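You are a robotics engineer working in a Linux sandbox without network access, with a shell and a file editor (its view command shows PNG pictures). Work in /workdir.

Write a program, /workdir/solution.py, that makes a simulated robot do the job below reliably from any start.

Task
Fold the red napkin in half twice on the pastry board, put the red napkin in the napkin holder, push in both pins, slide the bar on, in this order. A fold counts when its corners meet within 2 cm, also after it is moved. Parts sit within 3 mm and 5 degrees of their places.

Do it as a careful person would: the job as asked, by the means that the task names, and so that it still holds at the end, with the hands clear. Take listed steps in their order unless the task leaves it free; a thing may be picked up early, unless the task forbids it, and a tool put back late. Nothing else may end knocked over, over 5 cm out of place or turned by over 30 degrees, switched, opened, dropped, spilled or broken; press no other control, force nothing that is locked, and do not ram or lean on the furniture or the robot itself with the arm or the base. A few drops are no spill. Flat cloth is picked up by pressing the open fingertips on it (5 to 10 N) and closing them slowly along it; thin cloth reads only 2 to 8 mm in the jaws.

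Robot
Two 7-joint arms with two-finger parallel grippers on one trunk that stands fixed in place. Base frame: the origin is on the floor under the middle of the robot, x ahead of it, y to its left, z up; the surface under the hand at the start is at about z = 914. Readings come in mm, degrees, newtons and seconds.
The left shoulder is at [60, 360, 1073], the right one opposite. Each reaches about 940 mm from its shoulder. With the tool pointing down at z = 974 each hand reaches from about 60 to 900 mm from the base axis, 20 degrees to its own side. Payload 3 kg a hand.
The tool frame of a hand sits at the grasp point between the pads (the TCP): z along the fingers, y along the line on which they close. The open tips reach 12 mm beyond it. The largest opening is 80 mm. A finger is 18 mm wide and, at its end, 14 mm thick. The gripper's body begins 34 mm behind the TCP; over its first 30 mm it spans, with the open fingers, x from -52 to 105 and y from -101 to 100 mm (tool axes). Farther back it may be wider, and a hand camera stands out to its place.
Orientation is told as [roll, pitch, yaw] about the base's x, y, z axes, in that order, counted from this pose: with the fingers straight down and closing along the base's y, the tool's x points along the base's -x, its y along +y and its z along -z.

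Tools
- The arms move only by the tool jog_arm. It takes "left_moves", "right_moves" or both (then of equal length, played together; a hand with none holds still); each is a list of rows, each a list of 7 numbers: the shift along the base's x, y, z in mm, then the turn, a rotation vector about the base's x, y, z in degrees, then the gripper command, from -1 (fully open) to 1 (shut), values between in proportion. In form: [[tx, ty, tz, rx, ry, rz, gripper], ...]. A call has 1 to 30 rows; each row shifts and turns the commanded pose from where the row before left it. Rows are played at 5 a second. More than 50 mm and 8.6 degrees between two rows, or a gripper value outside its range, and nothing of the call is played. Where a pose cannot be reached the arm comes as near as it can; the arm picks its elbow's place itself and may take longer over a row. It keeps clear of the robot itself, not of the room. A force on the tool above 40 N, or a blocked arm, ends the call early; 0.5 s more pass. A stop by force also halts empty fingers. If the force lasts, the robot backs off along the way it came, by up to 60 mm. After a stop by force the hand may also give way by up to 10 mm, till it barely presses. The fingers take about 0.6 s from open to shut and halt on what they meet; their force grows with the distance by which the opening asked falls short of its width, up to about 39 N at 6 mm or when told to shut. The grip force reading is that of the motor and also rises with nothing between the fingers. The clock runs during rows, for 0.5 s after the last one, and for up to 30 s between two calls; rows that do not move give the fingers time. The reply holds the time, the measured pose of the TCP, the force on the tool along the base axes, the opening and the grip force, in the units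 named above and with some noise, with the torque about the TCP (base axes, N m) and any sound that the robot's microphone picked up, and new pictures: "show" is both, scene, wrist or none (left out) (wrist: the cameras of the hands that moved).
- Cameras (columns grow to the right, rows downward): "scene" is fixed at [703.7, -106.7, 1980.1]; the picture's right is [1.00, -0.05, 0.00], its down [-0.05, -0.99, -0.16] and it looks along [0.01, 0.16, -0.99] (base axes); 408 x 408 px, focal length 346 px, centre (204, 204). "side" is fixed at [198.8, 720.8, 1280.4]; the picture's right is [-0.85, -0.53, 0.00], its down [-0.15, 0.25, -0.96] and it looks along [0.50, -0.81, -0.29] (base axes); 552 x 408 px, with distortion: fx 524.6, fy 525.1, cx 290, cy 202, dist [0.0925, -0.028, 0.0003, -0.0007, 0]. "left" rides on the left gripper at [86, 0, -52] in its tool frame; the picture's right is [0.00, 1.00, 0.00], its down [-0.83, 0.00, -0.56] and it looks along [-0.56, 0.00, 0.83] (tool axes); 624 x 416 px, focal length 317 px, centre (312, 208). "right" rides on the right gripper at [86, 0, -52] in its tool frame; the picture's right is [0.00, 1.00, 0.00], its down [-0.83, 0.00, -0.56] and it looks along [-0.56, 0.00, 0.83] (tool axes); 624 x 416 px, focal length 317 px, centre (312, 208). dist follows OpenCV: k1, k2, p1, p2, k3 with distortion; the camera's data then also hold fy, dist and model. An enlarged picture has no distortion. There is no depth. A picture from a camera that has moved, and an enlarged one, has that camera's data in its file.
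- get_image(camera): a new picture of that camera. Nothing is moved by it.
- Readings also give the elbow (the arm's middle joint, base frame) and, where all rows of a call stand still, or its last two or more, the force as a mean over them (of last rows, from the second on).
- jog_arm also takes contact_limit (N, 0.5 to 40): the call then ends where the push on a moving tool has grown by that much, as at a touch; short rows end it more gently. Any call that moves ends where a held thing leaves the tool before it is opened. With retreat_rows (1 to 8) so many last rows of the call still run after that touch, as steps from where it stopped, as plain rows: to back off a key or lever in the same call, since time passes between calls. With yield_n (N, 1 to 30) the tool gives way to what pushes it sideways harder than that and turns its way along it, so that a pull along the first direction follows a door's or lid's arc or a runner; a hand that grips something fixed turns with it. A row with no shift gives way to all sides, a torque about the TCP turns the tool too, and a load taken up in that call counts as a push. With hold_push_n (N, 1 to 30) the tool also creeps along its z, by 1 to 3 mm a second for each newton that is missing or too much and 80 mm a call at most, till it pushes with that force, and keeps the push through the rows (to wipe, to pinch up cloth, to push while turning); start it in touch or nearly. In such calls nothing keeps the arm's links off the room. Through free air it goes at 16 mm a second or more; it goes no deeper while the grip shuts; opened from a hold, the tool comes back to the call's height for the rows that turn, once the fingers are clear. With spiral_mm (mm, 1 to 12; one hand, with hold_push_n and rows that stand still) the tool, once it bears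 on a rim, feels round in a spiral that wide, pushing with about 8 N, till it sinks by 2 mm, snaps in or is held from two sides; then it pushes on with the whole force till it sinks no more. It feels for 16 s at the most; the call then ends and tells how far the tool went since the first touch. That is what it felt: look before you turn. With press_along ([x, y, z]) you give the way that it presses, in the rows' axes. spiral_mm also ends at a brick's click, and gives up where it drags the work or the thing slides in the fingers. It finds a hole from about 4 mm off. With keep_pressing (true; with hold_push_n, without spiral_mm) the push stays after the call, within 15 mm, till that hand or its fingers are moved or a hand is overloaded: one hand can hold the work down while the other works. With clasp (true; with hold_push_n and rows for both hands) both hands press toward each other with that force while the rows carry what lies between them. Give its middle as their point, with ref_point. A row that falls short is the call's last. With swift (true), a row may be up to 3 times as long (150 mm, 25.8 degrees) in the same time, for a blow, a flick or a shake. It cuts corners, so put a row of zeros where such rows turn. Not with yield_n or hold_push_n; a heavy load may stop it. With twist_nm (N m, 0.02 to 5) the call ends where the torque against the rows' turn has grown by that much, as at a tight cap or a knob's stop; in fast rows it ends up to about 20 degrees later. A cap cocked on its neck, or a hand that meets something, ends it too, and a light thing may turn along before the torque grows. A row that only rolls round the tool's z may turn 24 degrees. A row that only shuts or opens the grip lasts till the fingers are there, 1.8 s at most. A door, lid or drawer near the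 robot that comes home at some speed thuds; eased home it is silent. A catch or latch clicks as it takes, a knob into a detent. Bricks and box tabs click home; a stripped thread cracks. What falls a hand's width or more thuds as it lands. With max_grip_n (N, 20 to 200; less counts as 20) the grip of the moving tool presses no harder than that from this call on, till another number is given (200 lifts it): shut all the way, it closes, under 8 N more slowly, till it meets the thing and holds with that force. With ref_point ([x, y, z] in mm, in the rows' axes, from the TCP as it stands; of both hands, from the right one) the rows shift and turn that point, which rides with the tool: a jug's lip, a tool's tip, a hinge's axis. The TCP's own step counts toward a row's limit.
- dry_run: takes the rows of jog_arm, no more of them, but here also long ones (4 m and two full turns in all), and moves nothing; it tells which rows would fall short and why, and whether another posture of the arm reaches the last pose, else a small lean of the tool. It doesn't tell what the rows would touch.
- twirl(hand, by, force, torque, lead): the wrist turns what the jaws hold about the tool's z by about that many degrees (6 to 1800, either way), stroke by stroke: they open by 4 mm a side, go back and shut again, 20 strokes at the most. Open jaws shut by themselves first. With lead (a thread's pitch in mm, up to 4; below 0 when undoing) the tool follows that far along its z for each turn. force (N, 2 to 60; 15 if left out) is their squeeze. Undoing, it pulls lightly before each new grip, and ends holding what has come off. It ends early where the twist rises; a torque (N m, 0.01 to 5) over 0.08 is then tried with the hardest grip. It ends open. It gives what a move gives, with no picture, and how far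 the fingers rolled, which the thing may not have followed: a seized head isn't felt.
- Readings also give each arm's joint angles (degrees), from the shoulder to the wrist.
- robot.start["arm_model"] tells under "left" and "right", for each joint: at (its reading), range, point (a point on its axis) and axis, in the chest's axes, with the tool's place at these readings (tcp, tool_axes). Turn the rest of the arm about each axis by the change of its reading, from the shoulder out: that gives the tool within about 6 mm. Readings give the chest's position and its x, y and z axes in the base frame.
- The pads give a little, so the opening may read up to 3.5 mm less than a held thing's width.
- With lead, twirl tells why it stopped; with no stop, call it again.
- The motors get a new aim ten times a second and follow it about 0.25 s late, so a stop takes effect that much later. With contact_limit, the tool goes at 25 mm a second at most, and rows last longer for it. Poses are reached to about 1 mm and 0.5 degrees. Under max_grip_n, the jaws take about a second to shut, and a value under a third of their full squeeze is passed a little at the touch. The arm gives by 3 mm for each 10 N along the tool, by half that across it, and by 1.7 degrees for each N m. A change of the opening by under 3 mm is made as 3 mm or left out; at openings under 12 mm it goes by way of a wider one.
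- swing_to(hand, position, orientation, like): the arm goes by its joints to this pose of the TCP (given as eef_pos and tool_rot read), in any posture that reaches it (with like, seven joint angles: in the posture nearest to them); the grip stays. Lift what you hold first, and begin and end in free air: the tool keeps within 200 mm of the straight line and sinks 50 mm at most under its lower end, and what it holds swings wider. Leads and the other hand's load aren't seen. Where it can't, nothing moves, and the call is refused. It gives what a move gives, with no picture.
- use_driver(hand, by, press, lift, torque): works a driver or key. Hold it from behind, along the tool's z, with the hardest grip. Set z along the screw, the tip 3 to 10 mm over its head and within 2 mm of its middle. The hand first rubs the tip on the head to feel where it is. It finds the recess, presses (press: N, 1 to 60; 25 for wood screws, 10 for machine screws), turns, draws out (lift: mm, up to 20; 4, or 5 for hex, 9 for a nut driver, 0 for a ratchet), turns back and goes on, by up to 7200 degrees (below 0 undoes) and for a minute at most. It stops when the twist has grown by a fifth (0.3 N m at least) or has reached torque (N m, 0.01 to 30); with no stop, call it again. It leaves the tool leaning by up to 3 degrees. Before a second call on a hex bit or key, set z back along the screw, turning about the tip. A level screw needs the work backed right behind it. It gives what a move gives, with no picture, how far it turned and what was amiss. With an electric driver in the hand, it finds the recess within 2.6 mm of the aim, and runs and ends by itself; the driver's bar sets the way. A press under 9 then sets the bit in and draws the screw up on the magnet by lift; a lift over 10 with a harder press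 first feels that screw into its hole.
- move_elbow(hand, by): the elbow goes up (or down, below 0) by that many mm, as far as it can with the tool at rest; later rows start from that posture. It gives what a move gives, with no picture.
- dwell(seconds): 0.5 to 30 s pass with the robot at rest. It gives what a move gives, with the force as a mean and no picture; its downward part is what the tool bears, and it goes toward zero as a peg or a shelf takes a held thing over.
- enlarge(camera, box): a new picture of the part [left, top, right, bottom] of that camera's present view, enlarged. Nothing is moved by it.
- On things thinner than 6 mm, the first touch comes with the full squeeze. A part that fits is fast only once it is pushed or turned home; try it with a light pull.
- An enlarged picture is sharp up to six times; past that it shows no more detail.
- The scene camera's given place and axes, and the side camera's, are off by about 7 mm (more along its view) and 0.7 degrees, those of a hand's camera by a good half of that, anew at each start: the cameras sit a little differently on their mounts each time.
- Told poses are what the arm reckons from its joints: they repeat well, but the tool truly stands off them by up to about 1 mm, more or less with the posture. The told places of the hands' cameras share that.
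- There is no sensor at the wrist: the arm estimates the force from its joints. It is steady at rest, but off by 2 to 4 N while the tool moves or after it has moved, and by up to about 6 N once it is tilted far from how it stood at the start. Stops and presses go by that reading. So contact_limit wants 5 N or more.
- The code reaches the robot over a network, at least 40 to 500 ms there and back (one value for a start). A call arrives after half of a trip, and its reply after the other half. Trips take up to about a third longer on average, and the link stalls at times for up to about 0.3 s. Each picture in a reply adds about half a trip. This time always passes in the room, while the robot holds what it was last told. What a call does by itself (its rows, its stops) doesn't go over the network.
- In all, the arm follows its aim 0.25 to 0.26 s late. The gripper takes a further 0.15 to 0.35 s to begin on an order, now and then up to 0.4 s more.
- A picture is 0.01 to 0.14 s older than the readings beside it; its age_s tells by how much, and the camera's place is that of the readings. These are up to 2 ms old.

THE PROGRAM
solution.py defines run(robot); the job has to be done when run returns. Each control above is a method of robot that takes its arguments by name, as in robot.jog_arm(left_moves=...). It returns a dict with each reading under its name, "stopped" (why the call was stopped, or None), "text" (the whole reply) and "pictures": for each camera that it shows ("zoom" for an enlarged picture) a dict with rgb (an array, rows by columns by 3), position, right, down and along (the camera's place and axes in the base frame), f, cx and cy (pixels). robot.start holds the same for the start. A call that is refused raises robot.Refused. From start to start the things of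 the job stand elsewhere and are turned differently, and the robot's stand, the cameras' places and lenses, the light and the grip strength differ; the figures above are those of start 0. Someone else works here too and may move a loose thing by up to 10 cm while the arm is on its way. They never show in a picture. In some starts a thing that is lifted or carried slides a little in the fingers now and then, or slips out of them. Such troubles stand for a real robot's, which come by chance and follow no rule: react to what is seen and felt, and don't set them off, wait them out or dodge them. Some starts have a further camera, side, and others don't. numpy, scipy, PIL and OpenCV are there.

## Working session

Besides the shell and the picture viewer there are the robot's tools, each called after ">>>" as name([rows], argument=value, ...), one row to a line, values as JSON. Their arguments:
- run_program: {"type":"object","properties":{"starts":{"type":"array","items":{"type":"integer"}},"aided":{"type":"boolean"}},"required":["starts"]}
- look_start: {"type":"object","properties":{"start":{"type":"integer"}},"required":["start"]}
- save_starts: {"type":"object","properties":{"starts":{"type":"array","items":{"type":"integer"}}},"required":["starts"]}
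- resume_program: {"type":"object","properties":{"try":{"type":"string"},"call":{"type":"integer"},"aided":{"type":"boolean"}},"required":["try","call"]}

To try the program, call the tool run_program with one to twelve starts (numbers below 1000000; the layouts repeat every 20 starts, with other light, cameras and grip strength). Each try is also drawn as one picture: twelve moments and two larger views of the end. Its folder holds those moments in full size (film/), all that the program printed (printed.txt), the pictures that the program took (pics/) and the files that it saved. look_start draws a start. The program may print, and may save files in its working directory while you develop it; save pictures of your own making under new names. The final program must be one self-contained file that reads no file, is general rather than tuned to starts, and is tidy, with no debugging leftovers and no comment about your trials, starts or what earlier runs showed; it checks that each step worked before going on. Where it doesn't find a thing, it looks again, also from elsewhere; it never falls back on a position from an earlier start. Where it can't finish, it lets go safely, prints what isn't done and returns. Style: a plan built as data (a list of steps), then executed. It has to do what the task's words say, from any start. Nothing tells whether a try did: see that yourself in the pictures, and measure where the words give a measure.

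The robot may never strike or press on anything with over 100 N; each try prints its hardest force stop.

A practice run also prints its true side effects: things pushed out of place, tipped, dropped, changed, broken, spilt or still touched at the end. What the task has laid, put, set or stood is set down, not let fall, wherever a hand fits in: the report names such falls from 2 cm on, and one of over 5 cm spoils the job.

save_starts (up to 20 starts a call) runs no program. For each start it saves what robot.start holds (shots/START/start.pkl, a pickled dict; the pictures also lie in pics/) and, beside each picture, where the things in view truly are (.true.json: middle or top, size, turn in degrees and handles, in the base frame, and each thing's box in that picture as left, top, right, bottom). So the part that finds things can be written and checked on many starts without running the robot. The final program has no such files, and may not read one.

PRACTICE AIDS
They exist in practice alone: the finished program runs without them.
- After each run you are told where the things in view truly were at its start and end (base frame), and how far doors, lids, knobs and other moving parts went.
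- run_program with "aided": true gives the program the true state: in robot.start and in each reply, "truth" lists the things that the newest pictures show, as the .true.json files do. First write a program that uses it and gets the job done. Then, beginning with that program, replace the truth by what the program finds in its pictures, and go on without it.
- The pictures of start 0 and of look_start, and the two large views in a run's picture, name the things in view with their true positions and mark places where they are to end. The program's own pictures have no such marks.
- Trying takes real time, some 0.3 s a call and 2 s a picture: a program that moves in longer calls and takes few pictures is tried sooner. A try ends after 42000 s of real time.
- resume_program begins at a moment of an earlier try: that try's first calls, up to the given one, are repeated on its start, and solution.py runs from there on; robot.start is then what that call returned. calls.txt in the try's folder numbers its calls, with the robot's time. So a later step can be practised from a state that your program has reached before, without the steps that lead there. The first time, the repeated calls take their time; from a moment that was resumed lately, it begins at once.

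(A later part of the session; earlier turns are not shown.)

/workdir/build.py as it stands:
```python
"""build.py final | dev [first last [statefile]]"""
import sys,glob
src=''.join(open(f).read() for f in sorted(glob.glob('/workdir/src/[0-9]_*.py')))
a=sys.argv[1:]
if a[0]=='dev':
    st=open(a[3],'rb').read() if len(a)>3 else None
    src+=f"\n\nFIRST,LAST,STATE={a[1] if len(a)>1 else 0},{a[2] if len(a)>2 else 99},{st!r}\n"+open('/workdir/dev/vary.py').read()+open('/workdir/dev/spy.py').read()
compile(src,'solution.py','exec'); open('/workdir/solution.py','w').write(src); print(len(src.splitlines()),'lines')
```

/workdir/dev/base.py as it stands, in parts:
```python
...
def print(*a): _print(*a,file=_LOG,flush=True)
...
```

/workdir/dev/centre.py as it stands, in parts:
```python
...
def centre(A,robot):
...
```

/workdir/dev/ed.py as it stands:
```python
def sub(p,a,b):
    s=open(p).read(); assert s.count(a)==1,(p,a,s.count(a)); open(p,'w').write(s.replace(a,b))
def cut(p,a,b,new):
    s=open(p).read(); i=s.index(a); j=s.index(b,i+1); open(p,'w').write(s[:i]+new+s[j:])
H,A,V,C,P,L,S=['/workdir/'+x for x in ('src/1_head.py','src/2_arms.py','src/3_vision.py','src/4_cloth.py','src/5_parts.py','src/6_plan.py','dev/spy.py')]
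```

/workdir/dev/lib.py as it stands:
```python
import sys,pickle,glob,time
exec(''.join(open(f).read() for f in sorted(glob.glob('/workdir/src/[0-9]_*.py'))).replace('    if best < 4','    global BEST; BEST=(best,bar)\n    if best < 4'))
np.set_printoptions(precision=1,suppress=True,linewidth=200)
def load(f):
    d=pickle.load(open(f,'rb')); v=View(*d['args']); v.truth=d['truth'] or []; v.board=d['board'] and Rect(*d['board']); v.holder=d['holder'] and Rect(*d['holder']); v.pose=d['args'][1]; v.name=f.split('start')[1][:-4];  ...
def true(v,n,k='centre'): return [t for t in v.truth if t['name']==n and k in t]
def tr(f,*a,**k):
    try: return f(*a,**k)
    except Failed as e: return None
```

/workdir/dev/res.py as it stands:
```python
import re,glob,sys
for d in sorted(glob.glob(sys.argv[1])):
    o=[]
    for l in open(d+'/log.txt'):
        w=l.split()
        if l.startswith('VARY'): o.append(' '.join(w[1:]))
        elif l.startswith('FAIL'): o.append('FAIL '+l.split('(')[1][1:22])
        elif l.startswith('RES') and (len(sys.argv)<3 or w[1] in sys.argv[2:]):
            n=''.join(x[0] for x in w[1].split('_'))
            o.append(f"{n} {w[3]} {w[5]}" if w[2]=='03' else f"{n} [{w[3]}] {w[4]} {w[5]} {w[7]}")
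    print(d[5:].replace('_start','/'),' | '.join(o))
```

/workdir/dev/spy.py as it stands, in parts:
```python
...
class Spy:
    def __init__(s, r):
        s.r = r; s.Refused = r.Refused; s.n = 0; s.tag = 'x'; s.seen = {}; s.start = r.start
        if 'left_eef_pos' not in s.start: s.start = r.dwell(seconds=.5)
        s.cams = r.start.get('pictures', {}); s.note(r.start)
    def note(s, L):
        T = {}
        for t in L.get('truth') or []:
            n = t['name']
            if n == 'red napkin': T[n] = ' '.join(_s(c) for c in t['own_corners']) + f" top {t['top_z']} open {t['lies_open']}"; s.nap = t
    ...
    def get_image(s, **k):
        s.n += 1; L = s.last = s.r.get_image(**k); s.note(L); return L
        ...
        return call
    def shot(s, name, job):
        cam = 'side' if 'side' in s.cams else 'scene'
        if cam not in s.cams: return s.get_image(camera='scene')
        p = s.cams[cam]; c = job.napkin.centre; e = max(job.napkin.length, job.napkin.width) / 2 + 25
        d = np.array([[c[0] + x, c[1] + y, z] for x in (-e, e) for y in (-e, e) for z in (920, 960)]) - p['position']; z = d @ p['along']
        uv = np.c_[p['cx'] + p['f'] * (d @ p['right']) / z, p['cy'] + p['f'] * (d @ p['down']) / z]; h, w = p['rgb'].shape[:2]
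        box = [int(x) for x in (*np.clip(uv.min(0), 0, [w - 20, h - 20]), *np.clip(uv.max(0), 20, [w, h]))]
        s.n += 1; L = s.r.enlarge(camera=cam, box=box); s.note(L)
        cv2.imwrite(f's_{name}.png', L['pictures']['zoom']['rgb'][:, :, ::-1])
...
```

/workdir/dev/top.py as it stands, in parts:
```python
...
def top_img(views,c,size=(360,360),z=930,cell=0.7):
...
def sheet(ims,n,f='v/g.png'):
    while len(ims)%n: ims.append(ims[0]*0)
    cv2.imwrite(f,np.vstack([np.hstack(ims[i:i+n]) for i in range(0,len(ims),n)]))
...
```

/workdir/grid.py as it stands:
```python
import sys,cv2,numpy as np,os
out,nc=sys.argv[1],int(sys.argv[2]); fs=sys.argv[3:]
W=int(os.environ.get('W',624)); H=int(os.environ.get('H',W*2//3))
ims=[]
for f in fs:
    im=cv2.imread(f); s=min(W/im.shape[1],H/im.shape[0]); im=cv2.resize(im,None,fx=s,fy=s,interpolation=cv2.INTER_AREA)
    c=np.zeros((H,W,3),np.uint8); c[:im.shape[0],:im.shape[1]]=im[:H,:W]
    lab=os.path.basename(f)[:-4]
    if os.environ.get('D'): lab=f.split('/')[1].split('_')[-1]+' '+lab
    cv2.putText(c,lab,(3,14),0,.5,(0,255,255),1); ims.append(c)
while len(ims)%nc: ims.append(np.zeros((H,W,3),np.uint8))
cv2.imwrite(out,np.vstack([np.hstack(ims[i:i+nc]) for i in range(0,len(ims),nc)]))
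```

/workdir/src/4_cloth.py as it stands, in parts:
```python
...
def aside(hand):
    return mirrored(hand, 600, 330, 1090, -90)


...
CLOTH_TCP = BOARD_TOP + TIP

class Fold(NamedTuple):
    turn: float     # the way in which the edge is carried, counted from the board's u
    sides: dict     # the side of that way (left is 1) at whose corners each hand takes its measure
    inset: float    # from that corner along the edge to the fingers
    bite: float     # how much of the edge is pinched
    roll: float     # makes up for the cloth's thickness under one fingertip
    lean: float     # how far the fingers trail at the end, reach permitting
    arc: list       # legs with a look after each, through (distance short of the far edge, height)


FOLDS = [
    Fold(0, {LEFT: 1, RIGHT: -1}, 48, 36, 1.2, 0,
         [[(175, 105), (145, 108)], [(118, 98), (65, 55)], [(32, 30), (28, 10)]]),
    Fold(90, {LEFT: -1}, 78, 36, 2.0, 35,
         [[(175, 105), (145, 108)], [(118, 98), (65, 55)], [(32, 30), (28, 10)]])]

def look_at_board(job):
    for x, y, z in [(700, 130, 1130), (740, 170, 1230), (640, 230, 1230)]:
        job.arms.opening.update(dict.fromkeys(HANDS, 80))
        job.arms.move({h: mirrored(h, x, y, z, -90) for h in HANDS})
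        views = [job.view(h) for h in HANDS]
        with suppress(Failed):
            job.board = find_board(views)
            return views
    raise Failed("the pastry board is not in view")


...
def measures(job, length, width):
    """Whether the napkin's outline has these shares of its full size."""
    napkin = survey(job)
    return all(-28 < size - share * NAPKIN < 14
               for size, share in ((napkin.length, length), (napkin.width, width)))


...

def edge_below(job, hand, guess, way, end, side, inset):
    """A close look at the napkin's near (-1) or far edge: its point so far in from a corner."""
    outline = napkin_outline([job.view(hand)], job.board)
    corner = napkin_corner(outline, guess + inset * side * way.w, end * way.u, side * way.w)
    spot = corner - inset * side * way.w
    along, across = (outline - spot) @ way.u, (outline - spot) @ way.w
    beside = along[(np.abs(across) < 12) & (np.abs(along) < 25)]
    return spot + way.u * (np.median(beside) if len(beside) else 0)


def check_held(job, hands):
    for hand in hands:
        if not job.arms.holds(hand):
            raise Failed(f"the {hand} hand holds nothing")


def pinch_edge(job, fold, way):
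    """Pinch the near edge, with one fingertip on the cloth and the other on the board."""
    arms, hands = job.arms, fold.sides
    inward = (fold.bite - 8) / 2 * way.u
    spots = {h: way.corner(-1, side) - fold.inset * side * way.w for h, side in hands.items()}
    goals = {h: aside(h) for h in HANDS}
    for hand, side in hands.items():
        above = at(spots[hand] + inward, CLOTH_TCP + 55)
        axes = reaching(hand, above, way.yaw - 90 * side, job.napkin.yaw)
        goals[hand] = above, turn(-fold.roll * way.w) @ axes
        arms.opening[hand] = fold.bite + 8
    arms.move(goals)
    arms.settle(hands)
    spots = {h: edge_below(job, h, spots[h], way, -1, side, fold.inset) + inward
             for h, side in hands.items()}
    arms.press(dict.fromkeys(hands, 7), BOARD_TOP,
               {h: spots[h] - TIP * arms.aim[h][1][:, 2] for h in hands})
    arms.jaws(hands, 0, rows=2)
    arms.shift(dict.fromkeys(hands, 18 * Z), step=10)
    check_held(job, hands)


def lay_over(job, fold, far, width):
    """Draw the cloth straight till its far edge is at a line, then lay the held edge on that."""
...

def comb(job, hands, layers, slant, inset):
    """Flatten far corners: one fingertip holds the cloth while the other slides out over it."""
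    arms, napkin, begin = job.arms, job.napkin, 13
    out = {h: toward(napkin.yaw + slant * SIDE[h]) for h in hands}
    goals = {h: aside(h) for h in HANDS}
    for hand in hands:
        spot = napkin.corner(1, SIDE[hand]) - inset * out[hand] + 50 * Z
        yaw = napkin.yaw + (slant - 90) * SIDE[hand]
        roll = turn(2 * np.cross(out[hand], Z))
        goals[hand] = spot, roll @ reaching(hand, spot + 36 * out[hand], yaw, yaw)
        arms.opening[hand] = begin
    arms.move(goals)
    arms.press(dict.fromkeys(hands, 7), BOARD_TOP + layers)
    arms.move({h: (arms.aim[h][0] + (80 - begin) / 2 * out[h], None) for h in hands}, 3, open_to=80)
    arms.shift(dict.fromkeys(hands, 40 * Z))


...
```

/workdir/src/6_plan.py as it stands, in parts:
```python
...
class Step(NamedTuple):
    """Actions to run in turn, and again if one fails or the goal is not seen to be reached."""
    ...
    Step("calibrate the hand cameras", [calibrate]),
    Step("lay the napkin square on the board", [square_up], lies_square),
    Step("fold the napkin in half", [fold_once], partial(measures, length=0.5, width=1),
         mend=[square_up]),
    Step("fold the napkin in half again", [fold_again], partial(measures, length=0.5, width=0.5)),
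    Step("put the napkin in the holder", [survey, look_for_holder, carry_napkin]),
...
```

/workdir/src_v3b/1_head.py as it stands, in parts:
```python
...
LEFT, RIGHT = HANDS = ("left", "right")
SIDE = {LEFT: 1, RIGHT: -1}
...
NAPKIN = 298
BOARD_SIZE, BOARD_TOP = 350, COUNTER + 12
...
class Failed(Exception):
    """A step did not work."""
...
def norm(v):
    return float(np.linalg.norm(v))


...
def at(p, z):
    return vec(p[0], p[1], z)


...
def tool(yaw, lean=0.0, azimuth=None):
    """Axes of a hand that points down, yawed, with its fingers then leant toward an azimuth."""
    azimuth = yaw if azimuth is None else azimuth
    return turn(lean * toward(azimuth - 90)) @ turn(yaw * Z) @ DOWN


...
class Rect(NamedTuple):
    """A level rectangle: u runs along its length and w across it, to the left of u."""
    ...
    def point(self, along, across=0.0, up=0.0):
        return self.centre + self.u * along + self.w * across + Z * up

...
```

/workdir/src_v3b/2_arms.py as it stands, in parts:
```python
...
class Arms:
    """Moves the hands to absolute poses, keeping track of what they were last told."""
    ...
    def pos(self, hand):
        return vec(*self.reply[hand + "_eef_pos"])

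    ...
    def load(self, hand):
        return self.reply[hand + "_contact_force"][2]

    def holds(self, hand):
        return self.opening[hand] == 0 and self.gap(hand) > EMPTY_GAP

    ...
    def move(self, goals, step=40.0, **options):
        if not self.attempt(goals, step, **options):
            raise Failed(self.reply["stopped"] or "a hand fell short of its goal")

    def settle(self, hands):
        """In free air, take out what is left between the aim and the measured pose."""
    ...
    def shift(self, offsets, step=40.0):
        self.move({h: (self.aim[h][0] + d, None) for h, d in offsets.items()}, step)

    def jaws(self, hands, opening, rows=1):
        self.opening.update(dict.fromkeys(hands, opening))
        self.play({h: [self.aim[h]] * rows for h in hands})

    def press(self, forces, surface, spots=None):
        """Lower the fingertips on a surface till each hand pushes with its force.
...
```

```bash
cd /workdir; python3 dev/res.py 'runs/021*'; grep -h PROBE runs/021_start2[37]/log.txt; cat > dev/sv.py <<'E'
import sys
exec(open('/workdir/dev/top.py').read())
ims=[]; n=int(sys.argv[2]) if len(sys.argv)>2 else 4
for d in sorted(glob.glob(sys.argv[1])):
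    fs=sorted(glob.glob(d+'/v*.pkl'))
    for act in sys.argv[3:] or ('fold_once','fold_again'):
        ks=[k for k,f in enumerate(fs) if act in f]
        if not ks: continue
        g=[f for f in fs[ks[-1]:] if 'measures' in f or 'survey' in f][:2]
        if len(g)==2:
            vs=[load(f) for f in g]; ims.append(top_img(vs,true(vs[0],'red napkin')[0]['centre'],(230,350) if act=='fold_once' else (230,350),cell=0.75))
sheet(ims,n)
E
python3 dev/sv.py 'runs/021*' 4
```

```text
021/23 fo 0,-2,6 -1,1,9 | fa [12] 3,-9,-6 1,3,-7 2,-7,-7 | cn [21] -9,10,-9 -11,16,-9 -10,11,-9 | cn [22] -7,12,-9 -9,18,-9 -9,13,-9
021/27 fo 1,-3,5 0,2,5 | fa [15] 2,-9,-8 -2,5,-10 1,-7,-10 | cn [16] 5,-14,-5 1,-1,-5 4,-13,-6 | cn [16] 5,-14,-5 0,-1,-6 4,-13,-6
021/29 fo 11,-17,14 -47,10,8 | fa [62] 6,-16,-13 -51,8,-12 -14,6,-13 | cn [68] 5,11,-2 -60,31,-4 -23,30,-5 | cn [68] 3,9,2 -64,19,-4 -27,23,-5
021/34 fo -39,-4,6 -42,4,6 | fa -49,-6,1 -50,142,-7 | cn -46,-11,2 -56,133,-4 | cn -45,-16,2 -67,129,-3
PROBE 10.0 2,0,-7 1,11,-7 0,0,0 1,2,-7
PROBE 2.4 -3,10,-9 -4,15,-8 0,0,0 -4,11,-9
PROBE 2.6 -7,12,-6 -9,17,-5 0,0,0 -8,14,-6
PROBE 69.6 -9,10,-9 -11,16,-9 0,0,0 -10,11,-9
PROBE 10.1 1,-1,-6 -4,12,-7 0,0,0 -1,1,-7
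PROBE 2.6 -2,2,-6 -7,16,-7 0,0,0 -4,4,-7
PROBE 2.6 -1,5,-6 -6,17,-6 0,0,0 -2,5,-6
PROBE 70.4 5,-16,-5 1,-3,-6 0,0,0 4,-15,-6
```

View /workdir/v/g.png

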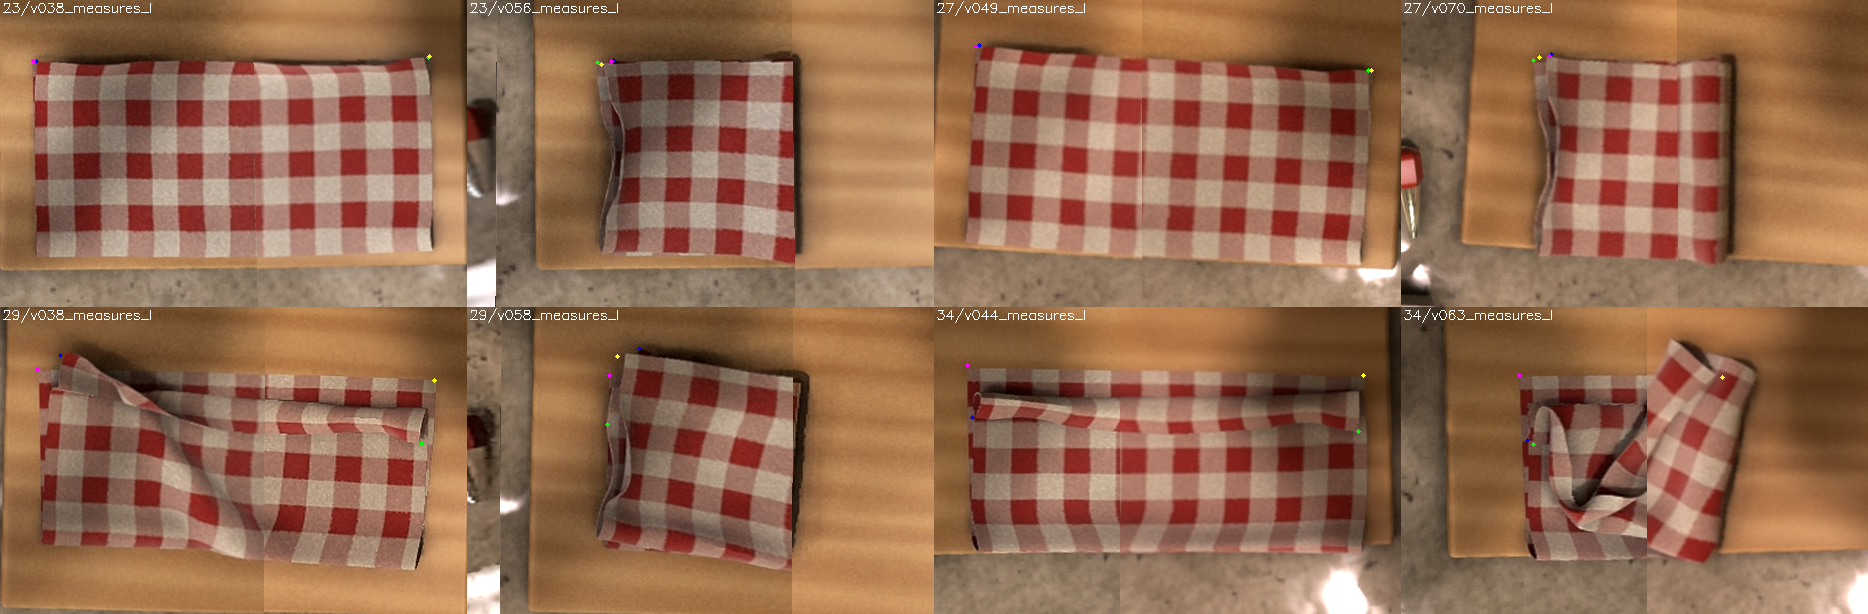

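```bash
cd /workdir && D=1 W=390 python3 grid.py v/g.png 5 $(for s in 23 27 29 34; do ls runs/021_start$s/v*fold_once*.png | tail -4; ls runs/021_start$s/s_fold_once.png; done); for s in 23 29 34; do sed -n '/ACT fold_once/,/RES fold_once/p' runs/021_start$s/log.txt | grep -E "#|edge" | cut -c1-150 | tail -17 | grep -v edge; echo; done
```

```text
  #21 t=22.2/4 | l 622.6,123.7,944.4 r1,0,-91 F-0.2,-0.5,-0.6 g44.0 | r 621.8,-62.2,943.5 r-1,0,89 F-0.1,0.3,1.9 g44.0  
  #22 t=23.4/7 | l 622.6,124,939.1 r1,0,-91 F-0.5,-0.1,5.9 g44.0 | r 622.1,-62.3,938.7 r-1,0,89 F-0.6,-1.2,6 g44.0  
  #23 t=24.3/7 | r 622.1,-62.3,938.6 r-1,0,89 F-1.2,-1.9,8.4 g44.0  
  #24 t=26.1/15 | l 623.4,124,939.5 r1,-0,-91 F-0.3,-1.5,6.2 g1.8 | r 622.8,-61.6,939.1 r-1,0,89 F-0.3,0,6.7 g1.8  
  #25 t=27.2/9 | l 622.1,123.8,953.1 r1,0,-91 F-0.2,1.6,-1 g1.8 | r 621.6,-62.2,952 r-1,0,89 F-0.4,0.6,-0.7 g1.8  
  #26 t=29.6/21 | l 475.6,115.1,994.9 r1,0,-91 F-0.6,-1.5,-0.7 g1.8 | r 477.6,-87,994.8 r-1,0,89 F0.6,1.4,0.1 g1.8  
  #27 t=32.3/34 | l 589,116.8,1046 r0,0,-90 F-1,-1.9,0.6 g1.8 | r 591.1,-85.7,1045.8 r0,0,90 F0.1,-0.2,0.5 g1.8  
  #30 t=35.0/32 | l 657.5,116.5,994.4 r0,0,-89 F-0.6,-1.2,-0.7 g1.8 | r 661.3,-84.9,993.9 r0,0,91 F-0.4,-0.4,-0.1 g1.8  
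  #33 t=37.3/22 | l 693.6,117.5,948.4 r0,0,-89 F-1.6,-3,-1.3 g1.8 | r 696.9,-84.1,948.6 r0,0,91 F-0.1,0.6,0.6 g1.8  
  #34 t=38.5/16 | l 693.5,117.5,948.5 r0,0,-89 F-1.5,-2.9,-1.5 g17.8 | r 696.7,-84.2,948.5 r0,0,91 F-0.1,0.6,0.4 g17.8  
  #35 t=40.6/20 | l 729,118.2,999.1 r-0,0,-89 F-2.4,0.6,-2.2 g17.8 | r 731.5,-84.1,998.5 r0,0,91 F0.6,0.1,-2.2 g17.8  

  #19 t=21.0/5 | l 616.5,109.7,944.3 r1,-0,-93 F0.8,0,1.7 g44.1 | r 608.6,-76,944.4 r-1,0,87 F-0.5,1.2,1.8 g44.1  
  #20 t=22.3/8 | l 616.7,109.6,939.1 r1,-0,-93 F-0.9,0.5,7.3 g44.1 | r 608.5,-75.7,939.2 r-1,0,87 F-1.5,1.1,7.2 g44.1  
  #21 t=23.1/8 | r 608.5,-75.7,939.2 r-1,0,87 F-1.4,1.2,7.1 g44.1  
  #22 t=24.0/7 | r 608.5,-75.7,939.2 r-1,0,87 F-2,0.7,9.2 g44.1  
  #23 t=24.8/7 | l 616.7,109.6,939.1 r1,-0,-93 F-1.6,0.9,9.3 g44.1  
  #24 t=26.9/17 | l 617.1,109.4,939.5 r1,-0,-93 F0.9,-0.8,8 g2.1 | r 609.5,-75.2,939.4 r-1,0,87 F-0.9,1.6,10.1 g2.1  
  #25 t=27.9/9 | l 616.3,110.3,953 r1,-0,-93 F1,-0.2,-0.4 g2.1 | r 608,-75.6,952.1 r-1,0,87 F1,2.1,-1 g2.1  
  #26 t=30.4/27 | l 478.6,114,996.2 r1,-0,-93 F1.6,-10.2,0.8 g2.1 | r 474.7,-82,995.3 r-1,-0,88 F2.6,11,-0.3 g2.1  
  #27 t=33.0/37 | l 590.7,112.1,1048 r0,-0,-91 F-0.3,-8.6,0.6 g2.1 | r 587.1,-83.9,1047.3 r-0,0,89 F0.3,9.7,-0.4 g2.1  
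  #30 t=35.8/28 | l 657.8,111.3,995.4 r0,-0,-91 F-0.9,-6.2,1.6 g2.1 | r 653.5,-83.2,994.8 r-0,0,89 F1.2,7.4,-0.8 g2.1  
  #33 t=38.2/24 | l 695.2,111.1,950 r-0,-0,-92 F0.8,-6.6,2.1 g2.1 | r 689.4,-83.9,949.4 r0,-0,89 F0.2,6.7,0.7 g2.1  
  #34 t=40.4/28 | l 694.6,110.2,950.7 r-0,-0,-92 F1.7,-0.3,1.5 g18.2 | r 689,-82.9,950.1 r0,-0,89 F0.2,0,0.1 g17.8  
  #35 t=42.4/19 | l 731.2,113.7,998.4 r-0,-0,-92 F1.2,-0.4,-0.4 g18.2 | r 725.9,-88.1,998.1 r-0,0,88 F-0.6,1.7,0.7 g17.8  

  #25 t=35.2/2 | r 675.1,-128.4,992.4 r-1,0,91 F-2.6,0.1,0.7 g43.7  
  #28 t=38.3/7 | l 671.3,69.3,944.9 r1,0,-88 F-1.4,0,-1 g43.9 | r 675.9,-132.7,943.4 r-1,0,91 F-0.9,-0.5,-0.7 g43.7  
  #29 t=39.7/8 | l 670.8,69.1,939.1 r1,0,-88 F-0.1,1,4.6 g43.9 | r 676.1,-132.5,939.5 r-1,0,91 F-3.2,-1,6.9 g43.6  
  #30 t=41.9/30 | l 671.3,68.4,939.4 r1,0,-88 F0.3,-0.3,4.9 g2.0 | r 676,-131.8,940.2 r-1,0,92 F-1.1,-0.4,6.6 g2.2  
  #31 t=43.0/18 | l 670.6,68.9,953.7 r1,0,-88 F-2.2,0,-1.7 g2.0 | r 675.7,-132.5,953 r-1,0,92 F-1.8,0.4,-0.6 g2.2  
  #32 t=45.4/32 | l 541.8,65.8,995.1 r1,0,-88 F-0.7,-0.2,-1.8 g2.0 | r 546.3,-137.9,994.7 r-1,0,92 F-1.1,0.3,-0.2 g2.2  
  #33 t=48.2/31 | l 654.7,67.6,1046.7 r0,0,-89 F-3.9,0.6,-1.9 g2.0 | r 659.7,-135.7,1046.1 r0,0,91 F-1.3,0.3,-0.1 g2.2  
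  #36 t=51.6/32 | l 719.3,67.3,994 r0,0,-91 F-0.9,0.9,-2.1 g2.0 | r 715.4,-136.1,993 r0,0,89 F-1.3,0.5,0.7 g2.2  
  #39 t=54.5/20 | l 756.6,65.5,949.2 r0,0,-91 F-1.3,0.3,-0.7 g2.0 | r 751.1,-136.7,949.5 r0,0,89 F-1.3,2.1,3.5 g2.2  
  #40 t=55.8/18 | l 756.6,65.7,949.3 r0,0,-91 F-1.1,1.2,-0.8 g18.0 | r 751.3,-136.9,948.4 r0,0,89 F-1.7,0.4,1.1 g18.2  
  #41 t=58.0/19 | l 791.2,65.2,999.3 r0,-0,-91 F-0.5,1.6,-2.2 g18.0 | r 785.7,-137.2,999 r0,0,89 F-1.5,0,-0.5 g18.2  
```

View /workdir/v/g.png

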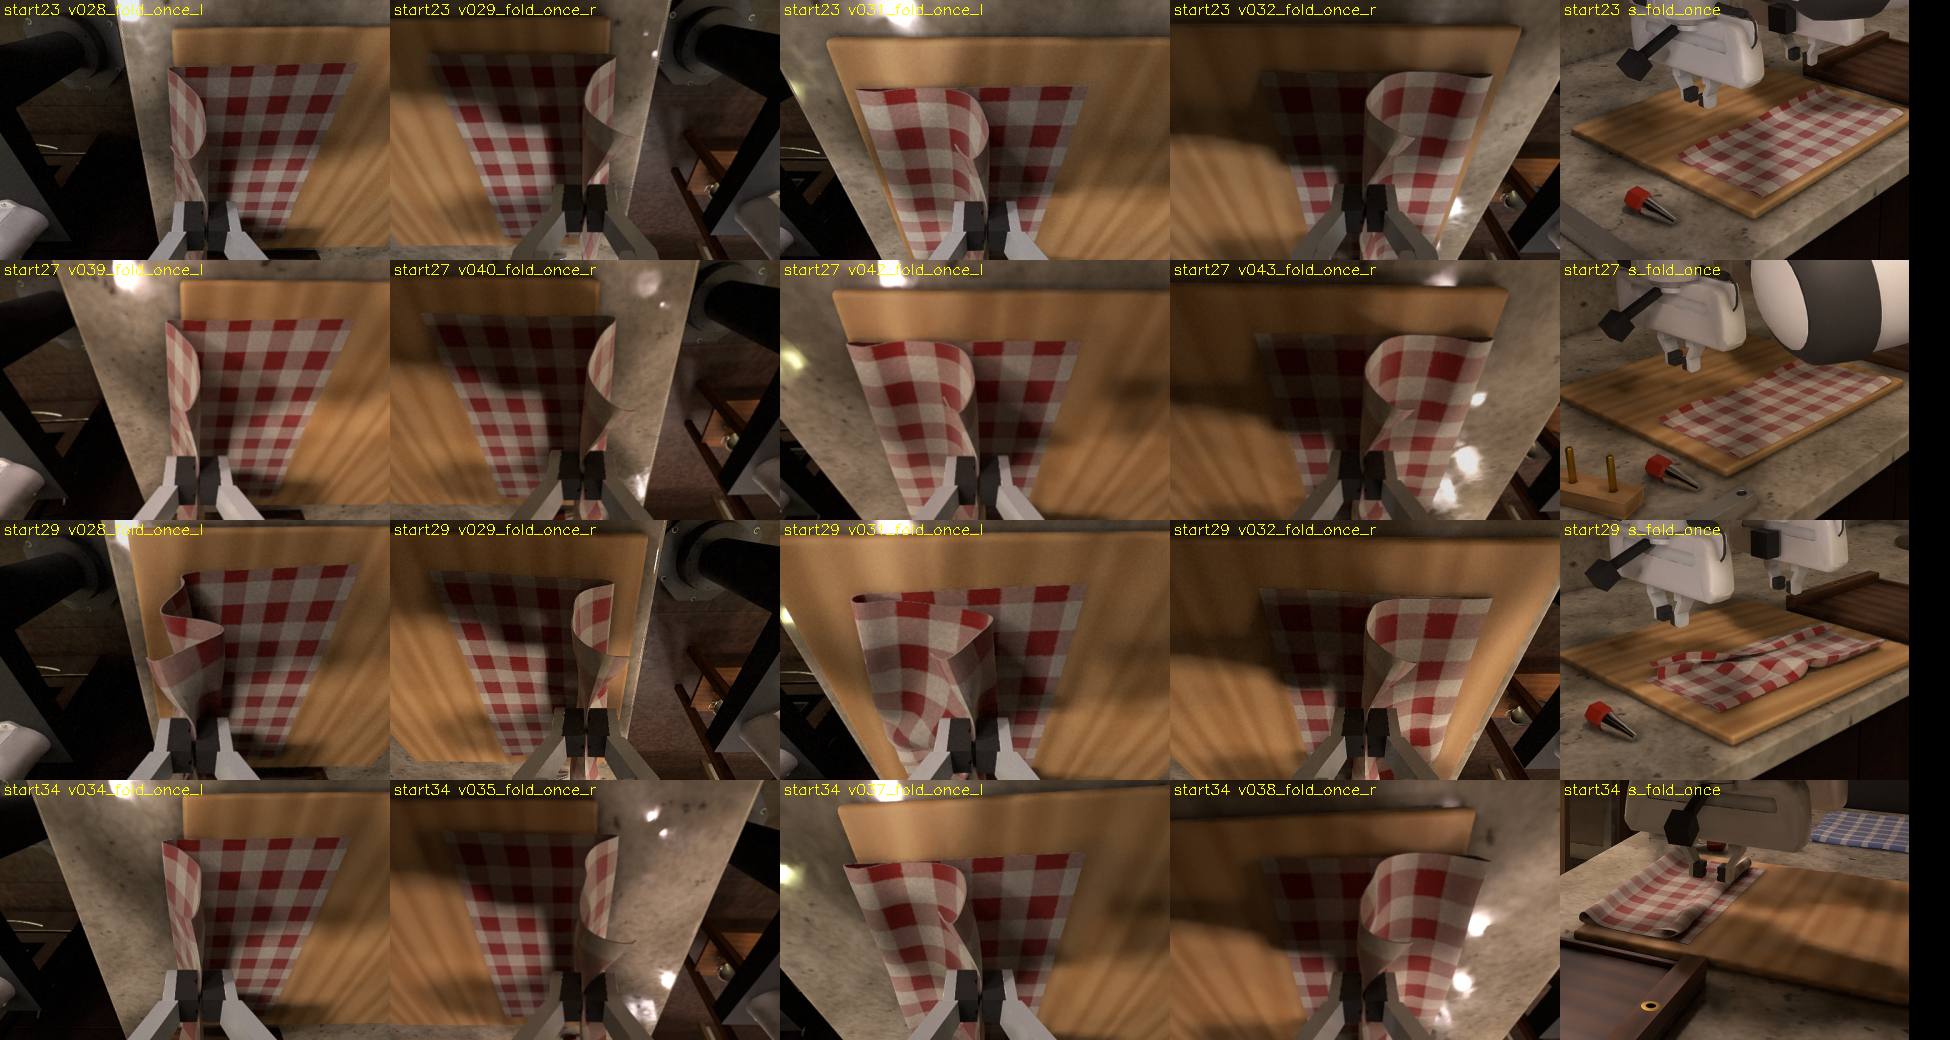

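```bash
cd /workdir && cat > /tmp/a.py <<'E'
exec(open('/workdir/dev/top.py').read())
import json
ims=[]
for s in range(20):
    ds=[d for d in sorted(glob.glob(f'runs/*_start{s}')+glob.glob(f'runs/*_start{s+20}')) if glob.glob(d+'/v*fold_once*.pkl')]
    if not ds: continue
    fs=sorted(glob.glob(ds[-1]+'/v*fold_once*.pkl'))[:2]
    vs=[load(f) for f in fs]; O=np.array(true(vs[0],'red napkin','own_corners')[0]['own_corners'])
    print(s,[round(np.linalg.norm(O[i]-O[(i+1)%4])) for i in range(4)])
    ims.append(top_img(vs,(O[0]+O[1])/2+[30,0,0],(110,330),z=927,cell=0.7))
sheet(ims,4)
E
python3 /tmp/a.py | tr '\n' ' '
```

```text
0 [298, 294, 289, 295] 1 [300, 291, 292, 296] 2 [297, 296, 294, 296] 3 [281, 296, 293, 298] 4 [296, 291, 296, 297] 5 [296, 296, 294, 295] 6 [298, 295, 290, 296] 7 [298, 294, 287, 296] 8 [299, 292, 289, 297] 9 [281, 297, 293, 298] 10 [295, 297, 298, 291] 11 [298, 291, 295, 294] 12 [297, 295, 293, 296] 13 [297, 292, 293, 296] 14 [298, 295, 288, 296] 15 [299, 293, 290, 297] 16 [298, 296, 290, 296] 17 [297, 297, 296, 294] 18 [297, 294, 294, 296] 19 [296, 293, 291, 296] 
```

View /workdir/v/g.png

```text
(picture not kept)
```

```bash
cd /workdir && python3 - <<'E'
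exec(open('dev/ed.py').read())
sub(S,"        s.cams = r.start.get('pictures', {}); s.note(r.start)\n","""        s.cams = r.start.get('pictures', {}); s.note(r.start)
        if 'scene' not in s.cams:
            try: s.cams = r.get_image(camera='side')['pictures']
            except Exception: s.cams = r.get_image(camera='scene')['pictures']
""")
sub(S,"    def shot(s, name, job):","    def shot(s, name, job, c=None, e=None):")
sub(S,"c = job.napkin.centre; e = max(job.napkin.length, job.napkin.width) / 2 + 25","zs = (920, 960) if c is None else (c[2] - e / 2, c[2] + e / 2); c = job.napkin.centre if c is None else c; e = e or max(job.napkin.length, job.napkin.width) / 2 + 25")
sub(S,"for z in (920, 960)]","for z in zs]")
E
cat > dev/vary.py <<'E'
SHOTS=['fold_once']
PROBE=[]
TRACE=['find_board','napkin_rect','edge_below']
def VARY(key): pass
_play=Arms.play
JOB=[]
def play(s,paths,*a,**k):
    r=_play(s,paths,*a,**k)
    if JOB and (s.opening[LEFT]<40 or len(JOB)>1):
        JOB.append(1); s.robot.shot(f'p{s.robot.n:03d}',JOB[0],(s.pos(LEFT)*2+s.pos(RIGHT))/3-15*Z,85)
    return r
Arms.play=play
def fold_once(job):
    JOB.append(job); board=job.board
    job.arms.opening.update(dict.fromkeys(HANDS,0)); job.arms.jaws(HANDS,0)
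    far = board.point(max(-15, 735 - board.centre[0]))
    lay_over(job, FOLDS[0], Rect(at(far, CLOTH_TCP), board.yaw), NAPKIN)
RELEASE=70
TEST=[Step('x',[fold_once],tries=1)]
E
python3 build.py dev 0 6 runs/021_start29/state_15.pkl; sed -n 22,27p runs/021_start29/calls.txt | cut -c1-100
```

```text
1423 lines
22 24.0 s jog_arm
23 24.8 s jog_arm
24 26.9 s jog_arm
25 27.9 s jog_arm
26 30.4 s jog_arm
27 33.0 s jog_arm
```

>>> resume_program(try="021_start29", call=25, aided=true)

```text
start 29: the program ran to its end; ended at 46 s after 20 calls; force stops 0; side effects: none; picture: runs/022_start29/film.png
truly, at the start (base frame, mm): red napkin middle [746.0, 9.0, 928.0], its own corners [[603.0, 159.0, 927.0], [591.0, -122.0, 927.0], [887.0, -144.0, 927.0], [901.0, 149.0, 926.0]], 98% lying open; pastry board top [714.0, 13.0, 926.0], turned -91.0 degrees; napkin holder top [690.0, -300.0, 922.0], turned 0.0 degrees; weight bar middle [822.0, 307.0, 923.0], turned 4.0 degrees; brass pin middle [677.0, 406.0, 946.0], turned -117.0 degrees; brass pin middle [722.0, 383.0, 946.0], turned -117.0 degrees; bottle stopper middle [661.0, 253.0, 924.0], turned -174.0 degrees; pin block middle [699.0, 394.0, 924.0], turned -27.0 degrees; napkin holder middle [690.0, -300.0, 927.0], turned 0.0 degrees; pastry board middle [714.0, 13.0, 920.0], turned -91.0 degrees
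truly, at the end (base frame, mm): red napkin middle [659.0, 15.0, 929.0], its own corners [[675.0, 152.0, 929.0], [673.0, -126.0, 935.0], [721.0, -136.0, 927.0], [728.0, 162.0, 927.0]], 46% lying open; pastry board top [714.0, 13.0, 926.0], turned -91.0 degrees; napkin holder top [690.0, -300.0, 922.0], turned 0.0 degrees; weight bar middle [822.0, 307.0, 923.0], turned 4.0 degrees; brass pin middle [677.0, 406.0, 946.0], turned -117.0 degrees; brass pin middle [722.0, 383.0, 946.0], turned -117.0 degrees; pastry board middle [714.0, 13.0, 920.0], turned -91.0 degrees; bottle stopper middle [661.0, 253.0, 924.0], turned -174.0 degrees; towel drawer middle [737.0, 172.0, 787.0], slid to 0.0 (shut 0.0, open 380.0); napkin holder middle [690.0, -300.0, 927.0], turned 0.0 degrees; cutlery drawer middle [736.0, -255.0, 786.0], slid to 0.0 (shut 0.0, open 380.0); pin block middle [699.0, 394.0, 924.0], turned -27.0 degrees
truly, parts that move: cutlery drawer slides from 0 (shut) to 380 (open) mm: 0 at the start, 0 to 0 on the way, 0 at the end; towel drawer slides from 0 (shut) to 380 (open) mm: 0 at the start, 0 to 0 on the way, 0 at the end; wrap drawer slides from 0 (shut) to 380 (open) mm: 0 at the start, 0 to 0 on the way, 0 at the end
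Done.
```

```bash
cd /workdir && grep -E "#|RES|T red|FAIL" runs/022_start29/log.txt | cut -c1-170; D=1 W=470 python3 grid.py v/g.png 4 runs/022_start29/s_*.png
```

```text
      T red napkin 602,152,937 584,-110,939 867,-150,927 882,148,927 top 954.0 open 0.92
  #1 t=29.0/12 | l 616.2,110.2,953.4 r1,-0,-93 F0.9,-0.2,-0.2 g2.1 | r 608.1,-75.4,952.4 r-1,0,87 F1,2.1,-0.8 g2.1  
      T red napkin 602,152,938 584,-110,939 867,-150,927 882,148,927 top 954.0 open 0.92
  #3 t=31.5/34 | l 479.4,113.7,995.8 r1,0,-93 F1.7,-8.9,-0.7 g2.1 | r 474.6,-82,996 r-1,-0,88 F0.7,10,-1.2 g2.1  
      T red napkin 469,157,981 455,-121,984 721,-137,927 727,160,927 top 997.0 open 0.85
  #5 t=34.4/30 | l 591.1,111.3,1047.6 r0,0,-91 F-1.8,-8.9,-0.4 g2.1 | r 587.2,-84.3,1047.5 r-0,-0,89 F-0.1,9.8,-0.4 g2.1  
      T red napkin 574,150,1031 569,-124,1036 720,-137,927 728,160,927 top 1048.0 open 0.52
      T red napkin 574,150,1031 569,-123,1036 720,-137,927 728,160,927 top 1049.0 open 0.52
  #9 t=37.5/25 | l 660.6,110.4,994.6 r0,0,-91 F-1.3,-8,0.6 g2.1 | r 655.2,-84.9,995.2 r-0,0,88 F1.9,9.8,0.7 g2.1  
      T red napkin 647,152,979 632,-120,984 720,-137,927 728,160,927 top 996.0 open 0.49
  #13 t=40.3/25 | l 698.5,109.9,949.5 r0,-0,-91 F0.3,-7.8,2 g2.1 | r 691.7,-85.5,950.5 r-0,0,88 F1.3,8.4,0.5 g2.1  
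      T red napkin 686,151,931 674,-125,939 720,-136,927 728,162,927 top 951.0 open 0.46
  #15 t=43.1/27 | l 697.3,109.1,950.1 r0,-0,-91 F0.7,0,0 g70.0 | r 691.3,-84,950.8 r-0,0,88 F0.3,0.7,0.2 g70.0  
      T red napkin 675,152,929 673,-126,935 721,-136,927 728,162,927 top 948.0 open 0.46
  #17 t=45.4/7 | l 734.3,111.9,998.8 r0,0,-91 F0.5,-0.6,-0.9 g70.0 | r 728.4,-90.6,999.5 r-0,0,88 F0.9,3,0.5 g70.0  
RES fold_once 03 -53,-10,2 12 -48,10,8
```

View /workdir/v/g.png

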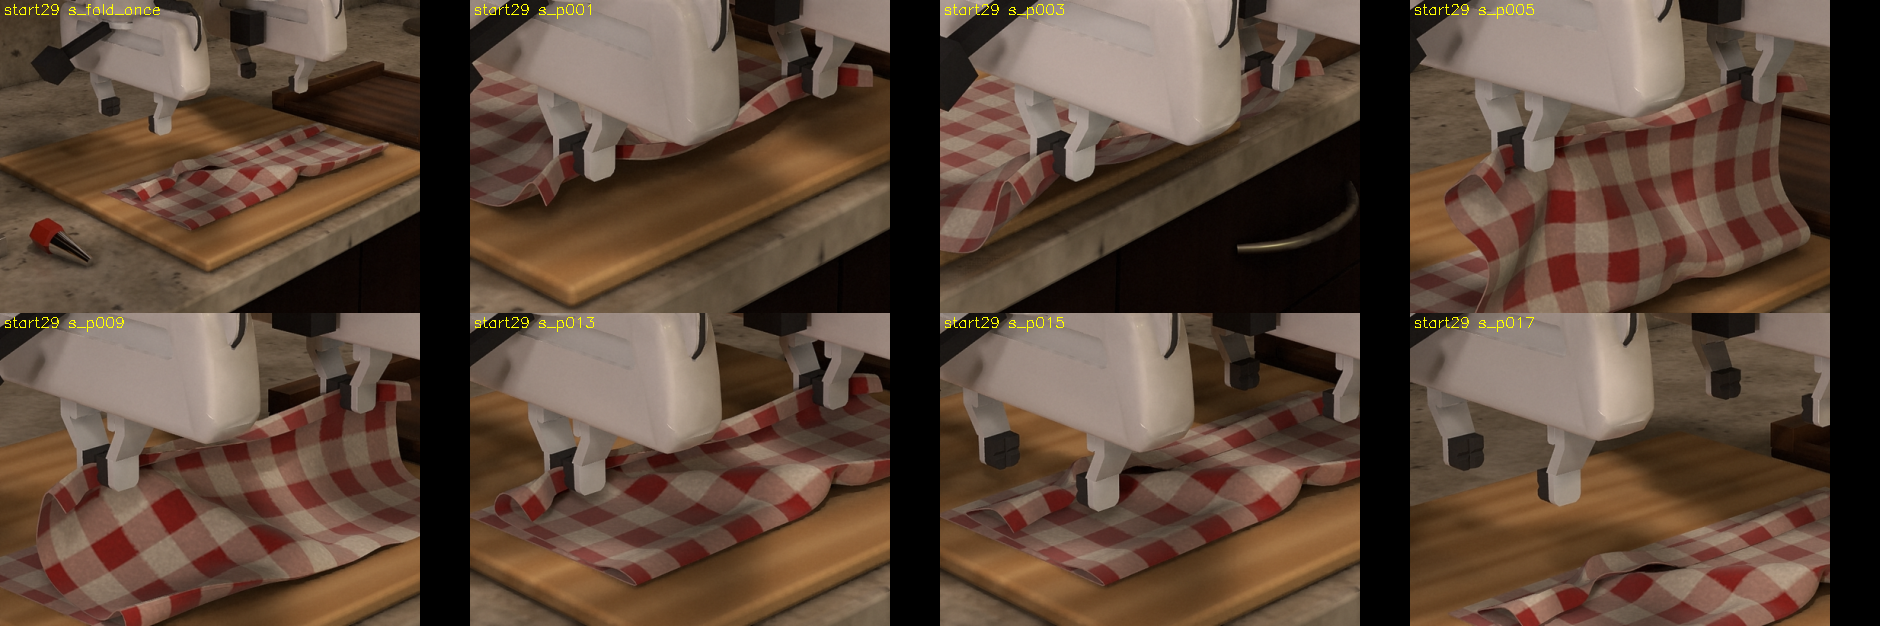

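```bash
cd /workdir && cp -r src src_v4 && python3 - <<'E'
exec(open('dev/ed.py').read())
cut(C,'\n\nclass Fold','def look_at_board','''PINCH = 40
LAY = [(0, 142), (32, 112), (80, 68), (150, 8)]     # (distance on, height) of a crease laid down


''')
cut(C,'def edge_below','def check_held','')
cut(C,'def pinch_edge','def comb','''def pinch_ridge(job, spots, yaws, layers):
    """Press the open fingertips on the cloth and gather a ridge between them."""
    arms = job.arms
    arms.opening.update(dict.fromkeys(spots, PINCH))
    arms.move({h: (at(spots[h], CLOTH_TCP + 45), tool(yaws[h])) if h in spots else aside(h)
               for h in HANDS})
    arms.settle(spots)
    arms.press(dict.fromkeys(spots, 7), BOARD_TOP + layers)
    arms.jaws(spots, 0, rows=2)
    arms.shift(dict.fromkeys(spots, 20 * Z), step=10)
    check_held(job, spots)


def hang_and_lay(job, way, holds):
    """Lift the ridge till both halves hang free, then lay them down along a way."""
    arms = job.arms
    axes = {h: tool(yaw, -12, way.yaw) for h, (_, yaw) in holds.items()}
    for leg in (LAY[:1], LAY[1:]):
        arms.move({h: (*[way.point(on, across, up) for on, up in leg], axes[h])
                   for h, (across, _) in holds.items()}, step=12)
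        check_held(job, holds)
    arms.jaws(holds, 50)
    arms.shift(dict.fromkeys(holds, 50 * Z + 12 * way.u), step=15)


def fold_once(job):
    if not measures(job, 1, 1):
        raise Failed("the napkin does not lie open")
    board, napkin, inset = job.board, job.napkin, 45
    pinch_ridge(job, {h: napkin.point(0, (napkin.width / 2 - inset) * SIDE[h]) for h in HANDS},
                {h: napkin.yaw - 90 * SIDE[h] for h in HANDS}, 1)
    begin = board.point(max(15, 770 - board.centre[0]))
    hang_and_lay(job, Rect(at(begin, CLOTH_TCP), board.yaw + 180),
                 {h: ((inset + 1 - NAPKIN / 2) * SIDE[h], board.yaw - 90 * SIDE[h]) for h in HANDS})


def fold_again(job):
    if not measures(job, 0.5, 1):
        raise Failed("the napkin does not lie folded in half")
    napkin = job.napkin
    pinch_ridge(job, {RIGHT: napkin.centre}, {RIGHT: napkin.yaw}, 2)
    hang_and_lay(job, Rect(at(napkin.point(0, 30), CLOTH_TCP), napkin.yaw - 90),
                 {RIGHT: (0, napkin.yaw)})


''')
sub(L,'''    Step("lay the napkin square on the board", [square_up], lies_square),\n''','')
sub(L,''',
         mend=[square_up])''',')')
E
cat > dev/vary.py <<'E'
SHOTS=['fold_once','fold_again','carry_napkin','centre_napkin']
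PROBE=['carry_napkin']
TRACE=['find_board','napkin_rect','find_holder','find_checks']
def VARY(key): pass
_held=check_held
def check_held(job,hands):
    job.robot.shot(f'p{job.robot.n:03d}',job,np.mean([job.arms.pos(h) for h in hands],0)*[1,1,.5]+[0,0,463],130)
    _held(job,hands)
E
python3 build.py dev 0 5
```

```text
1362 lines
```

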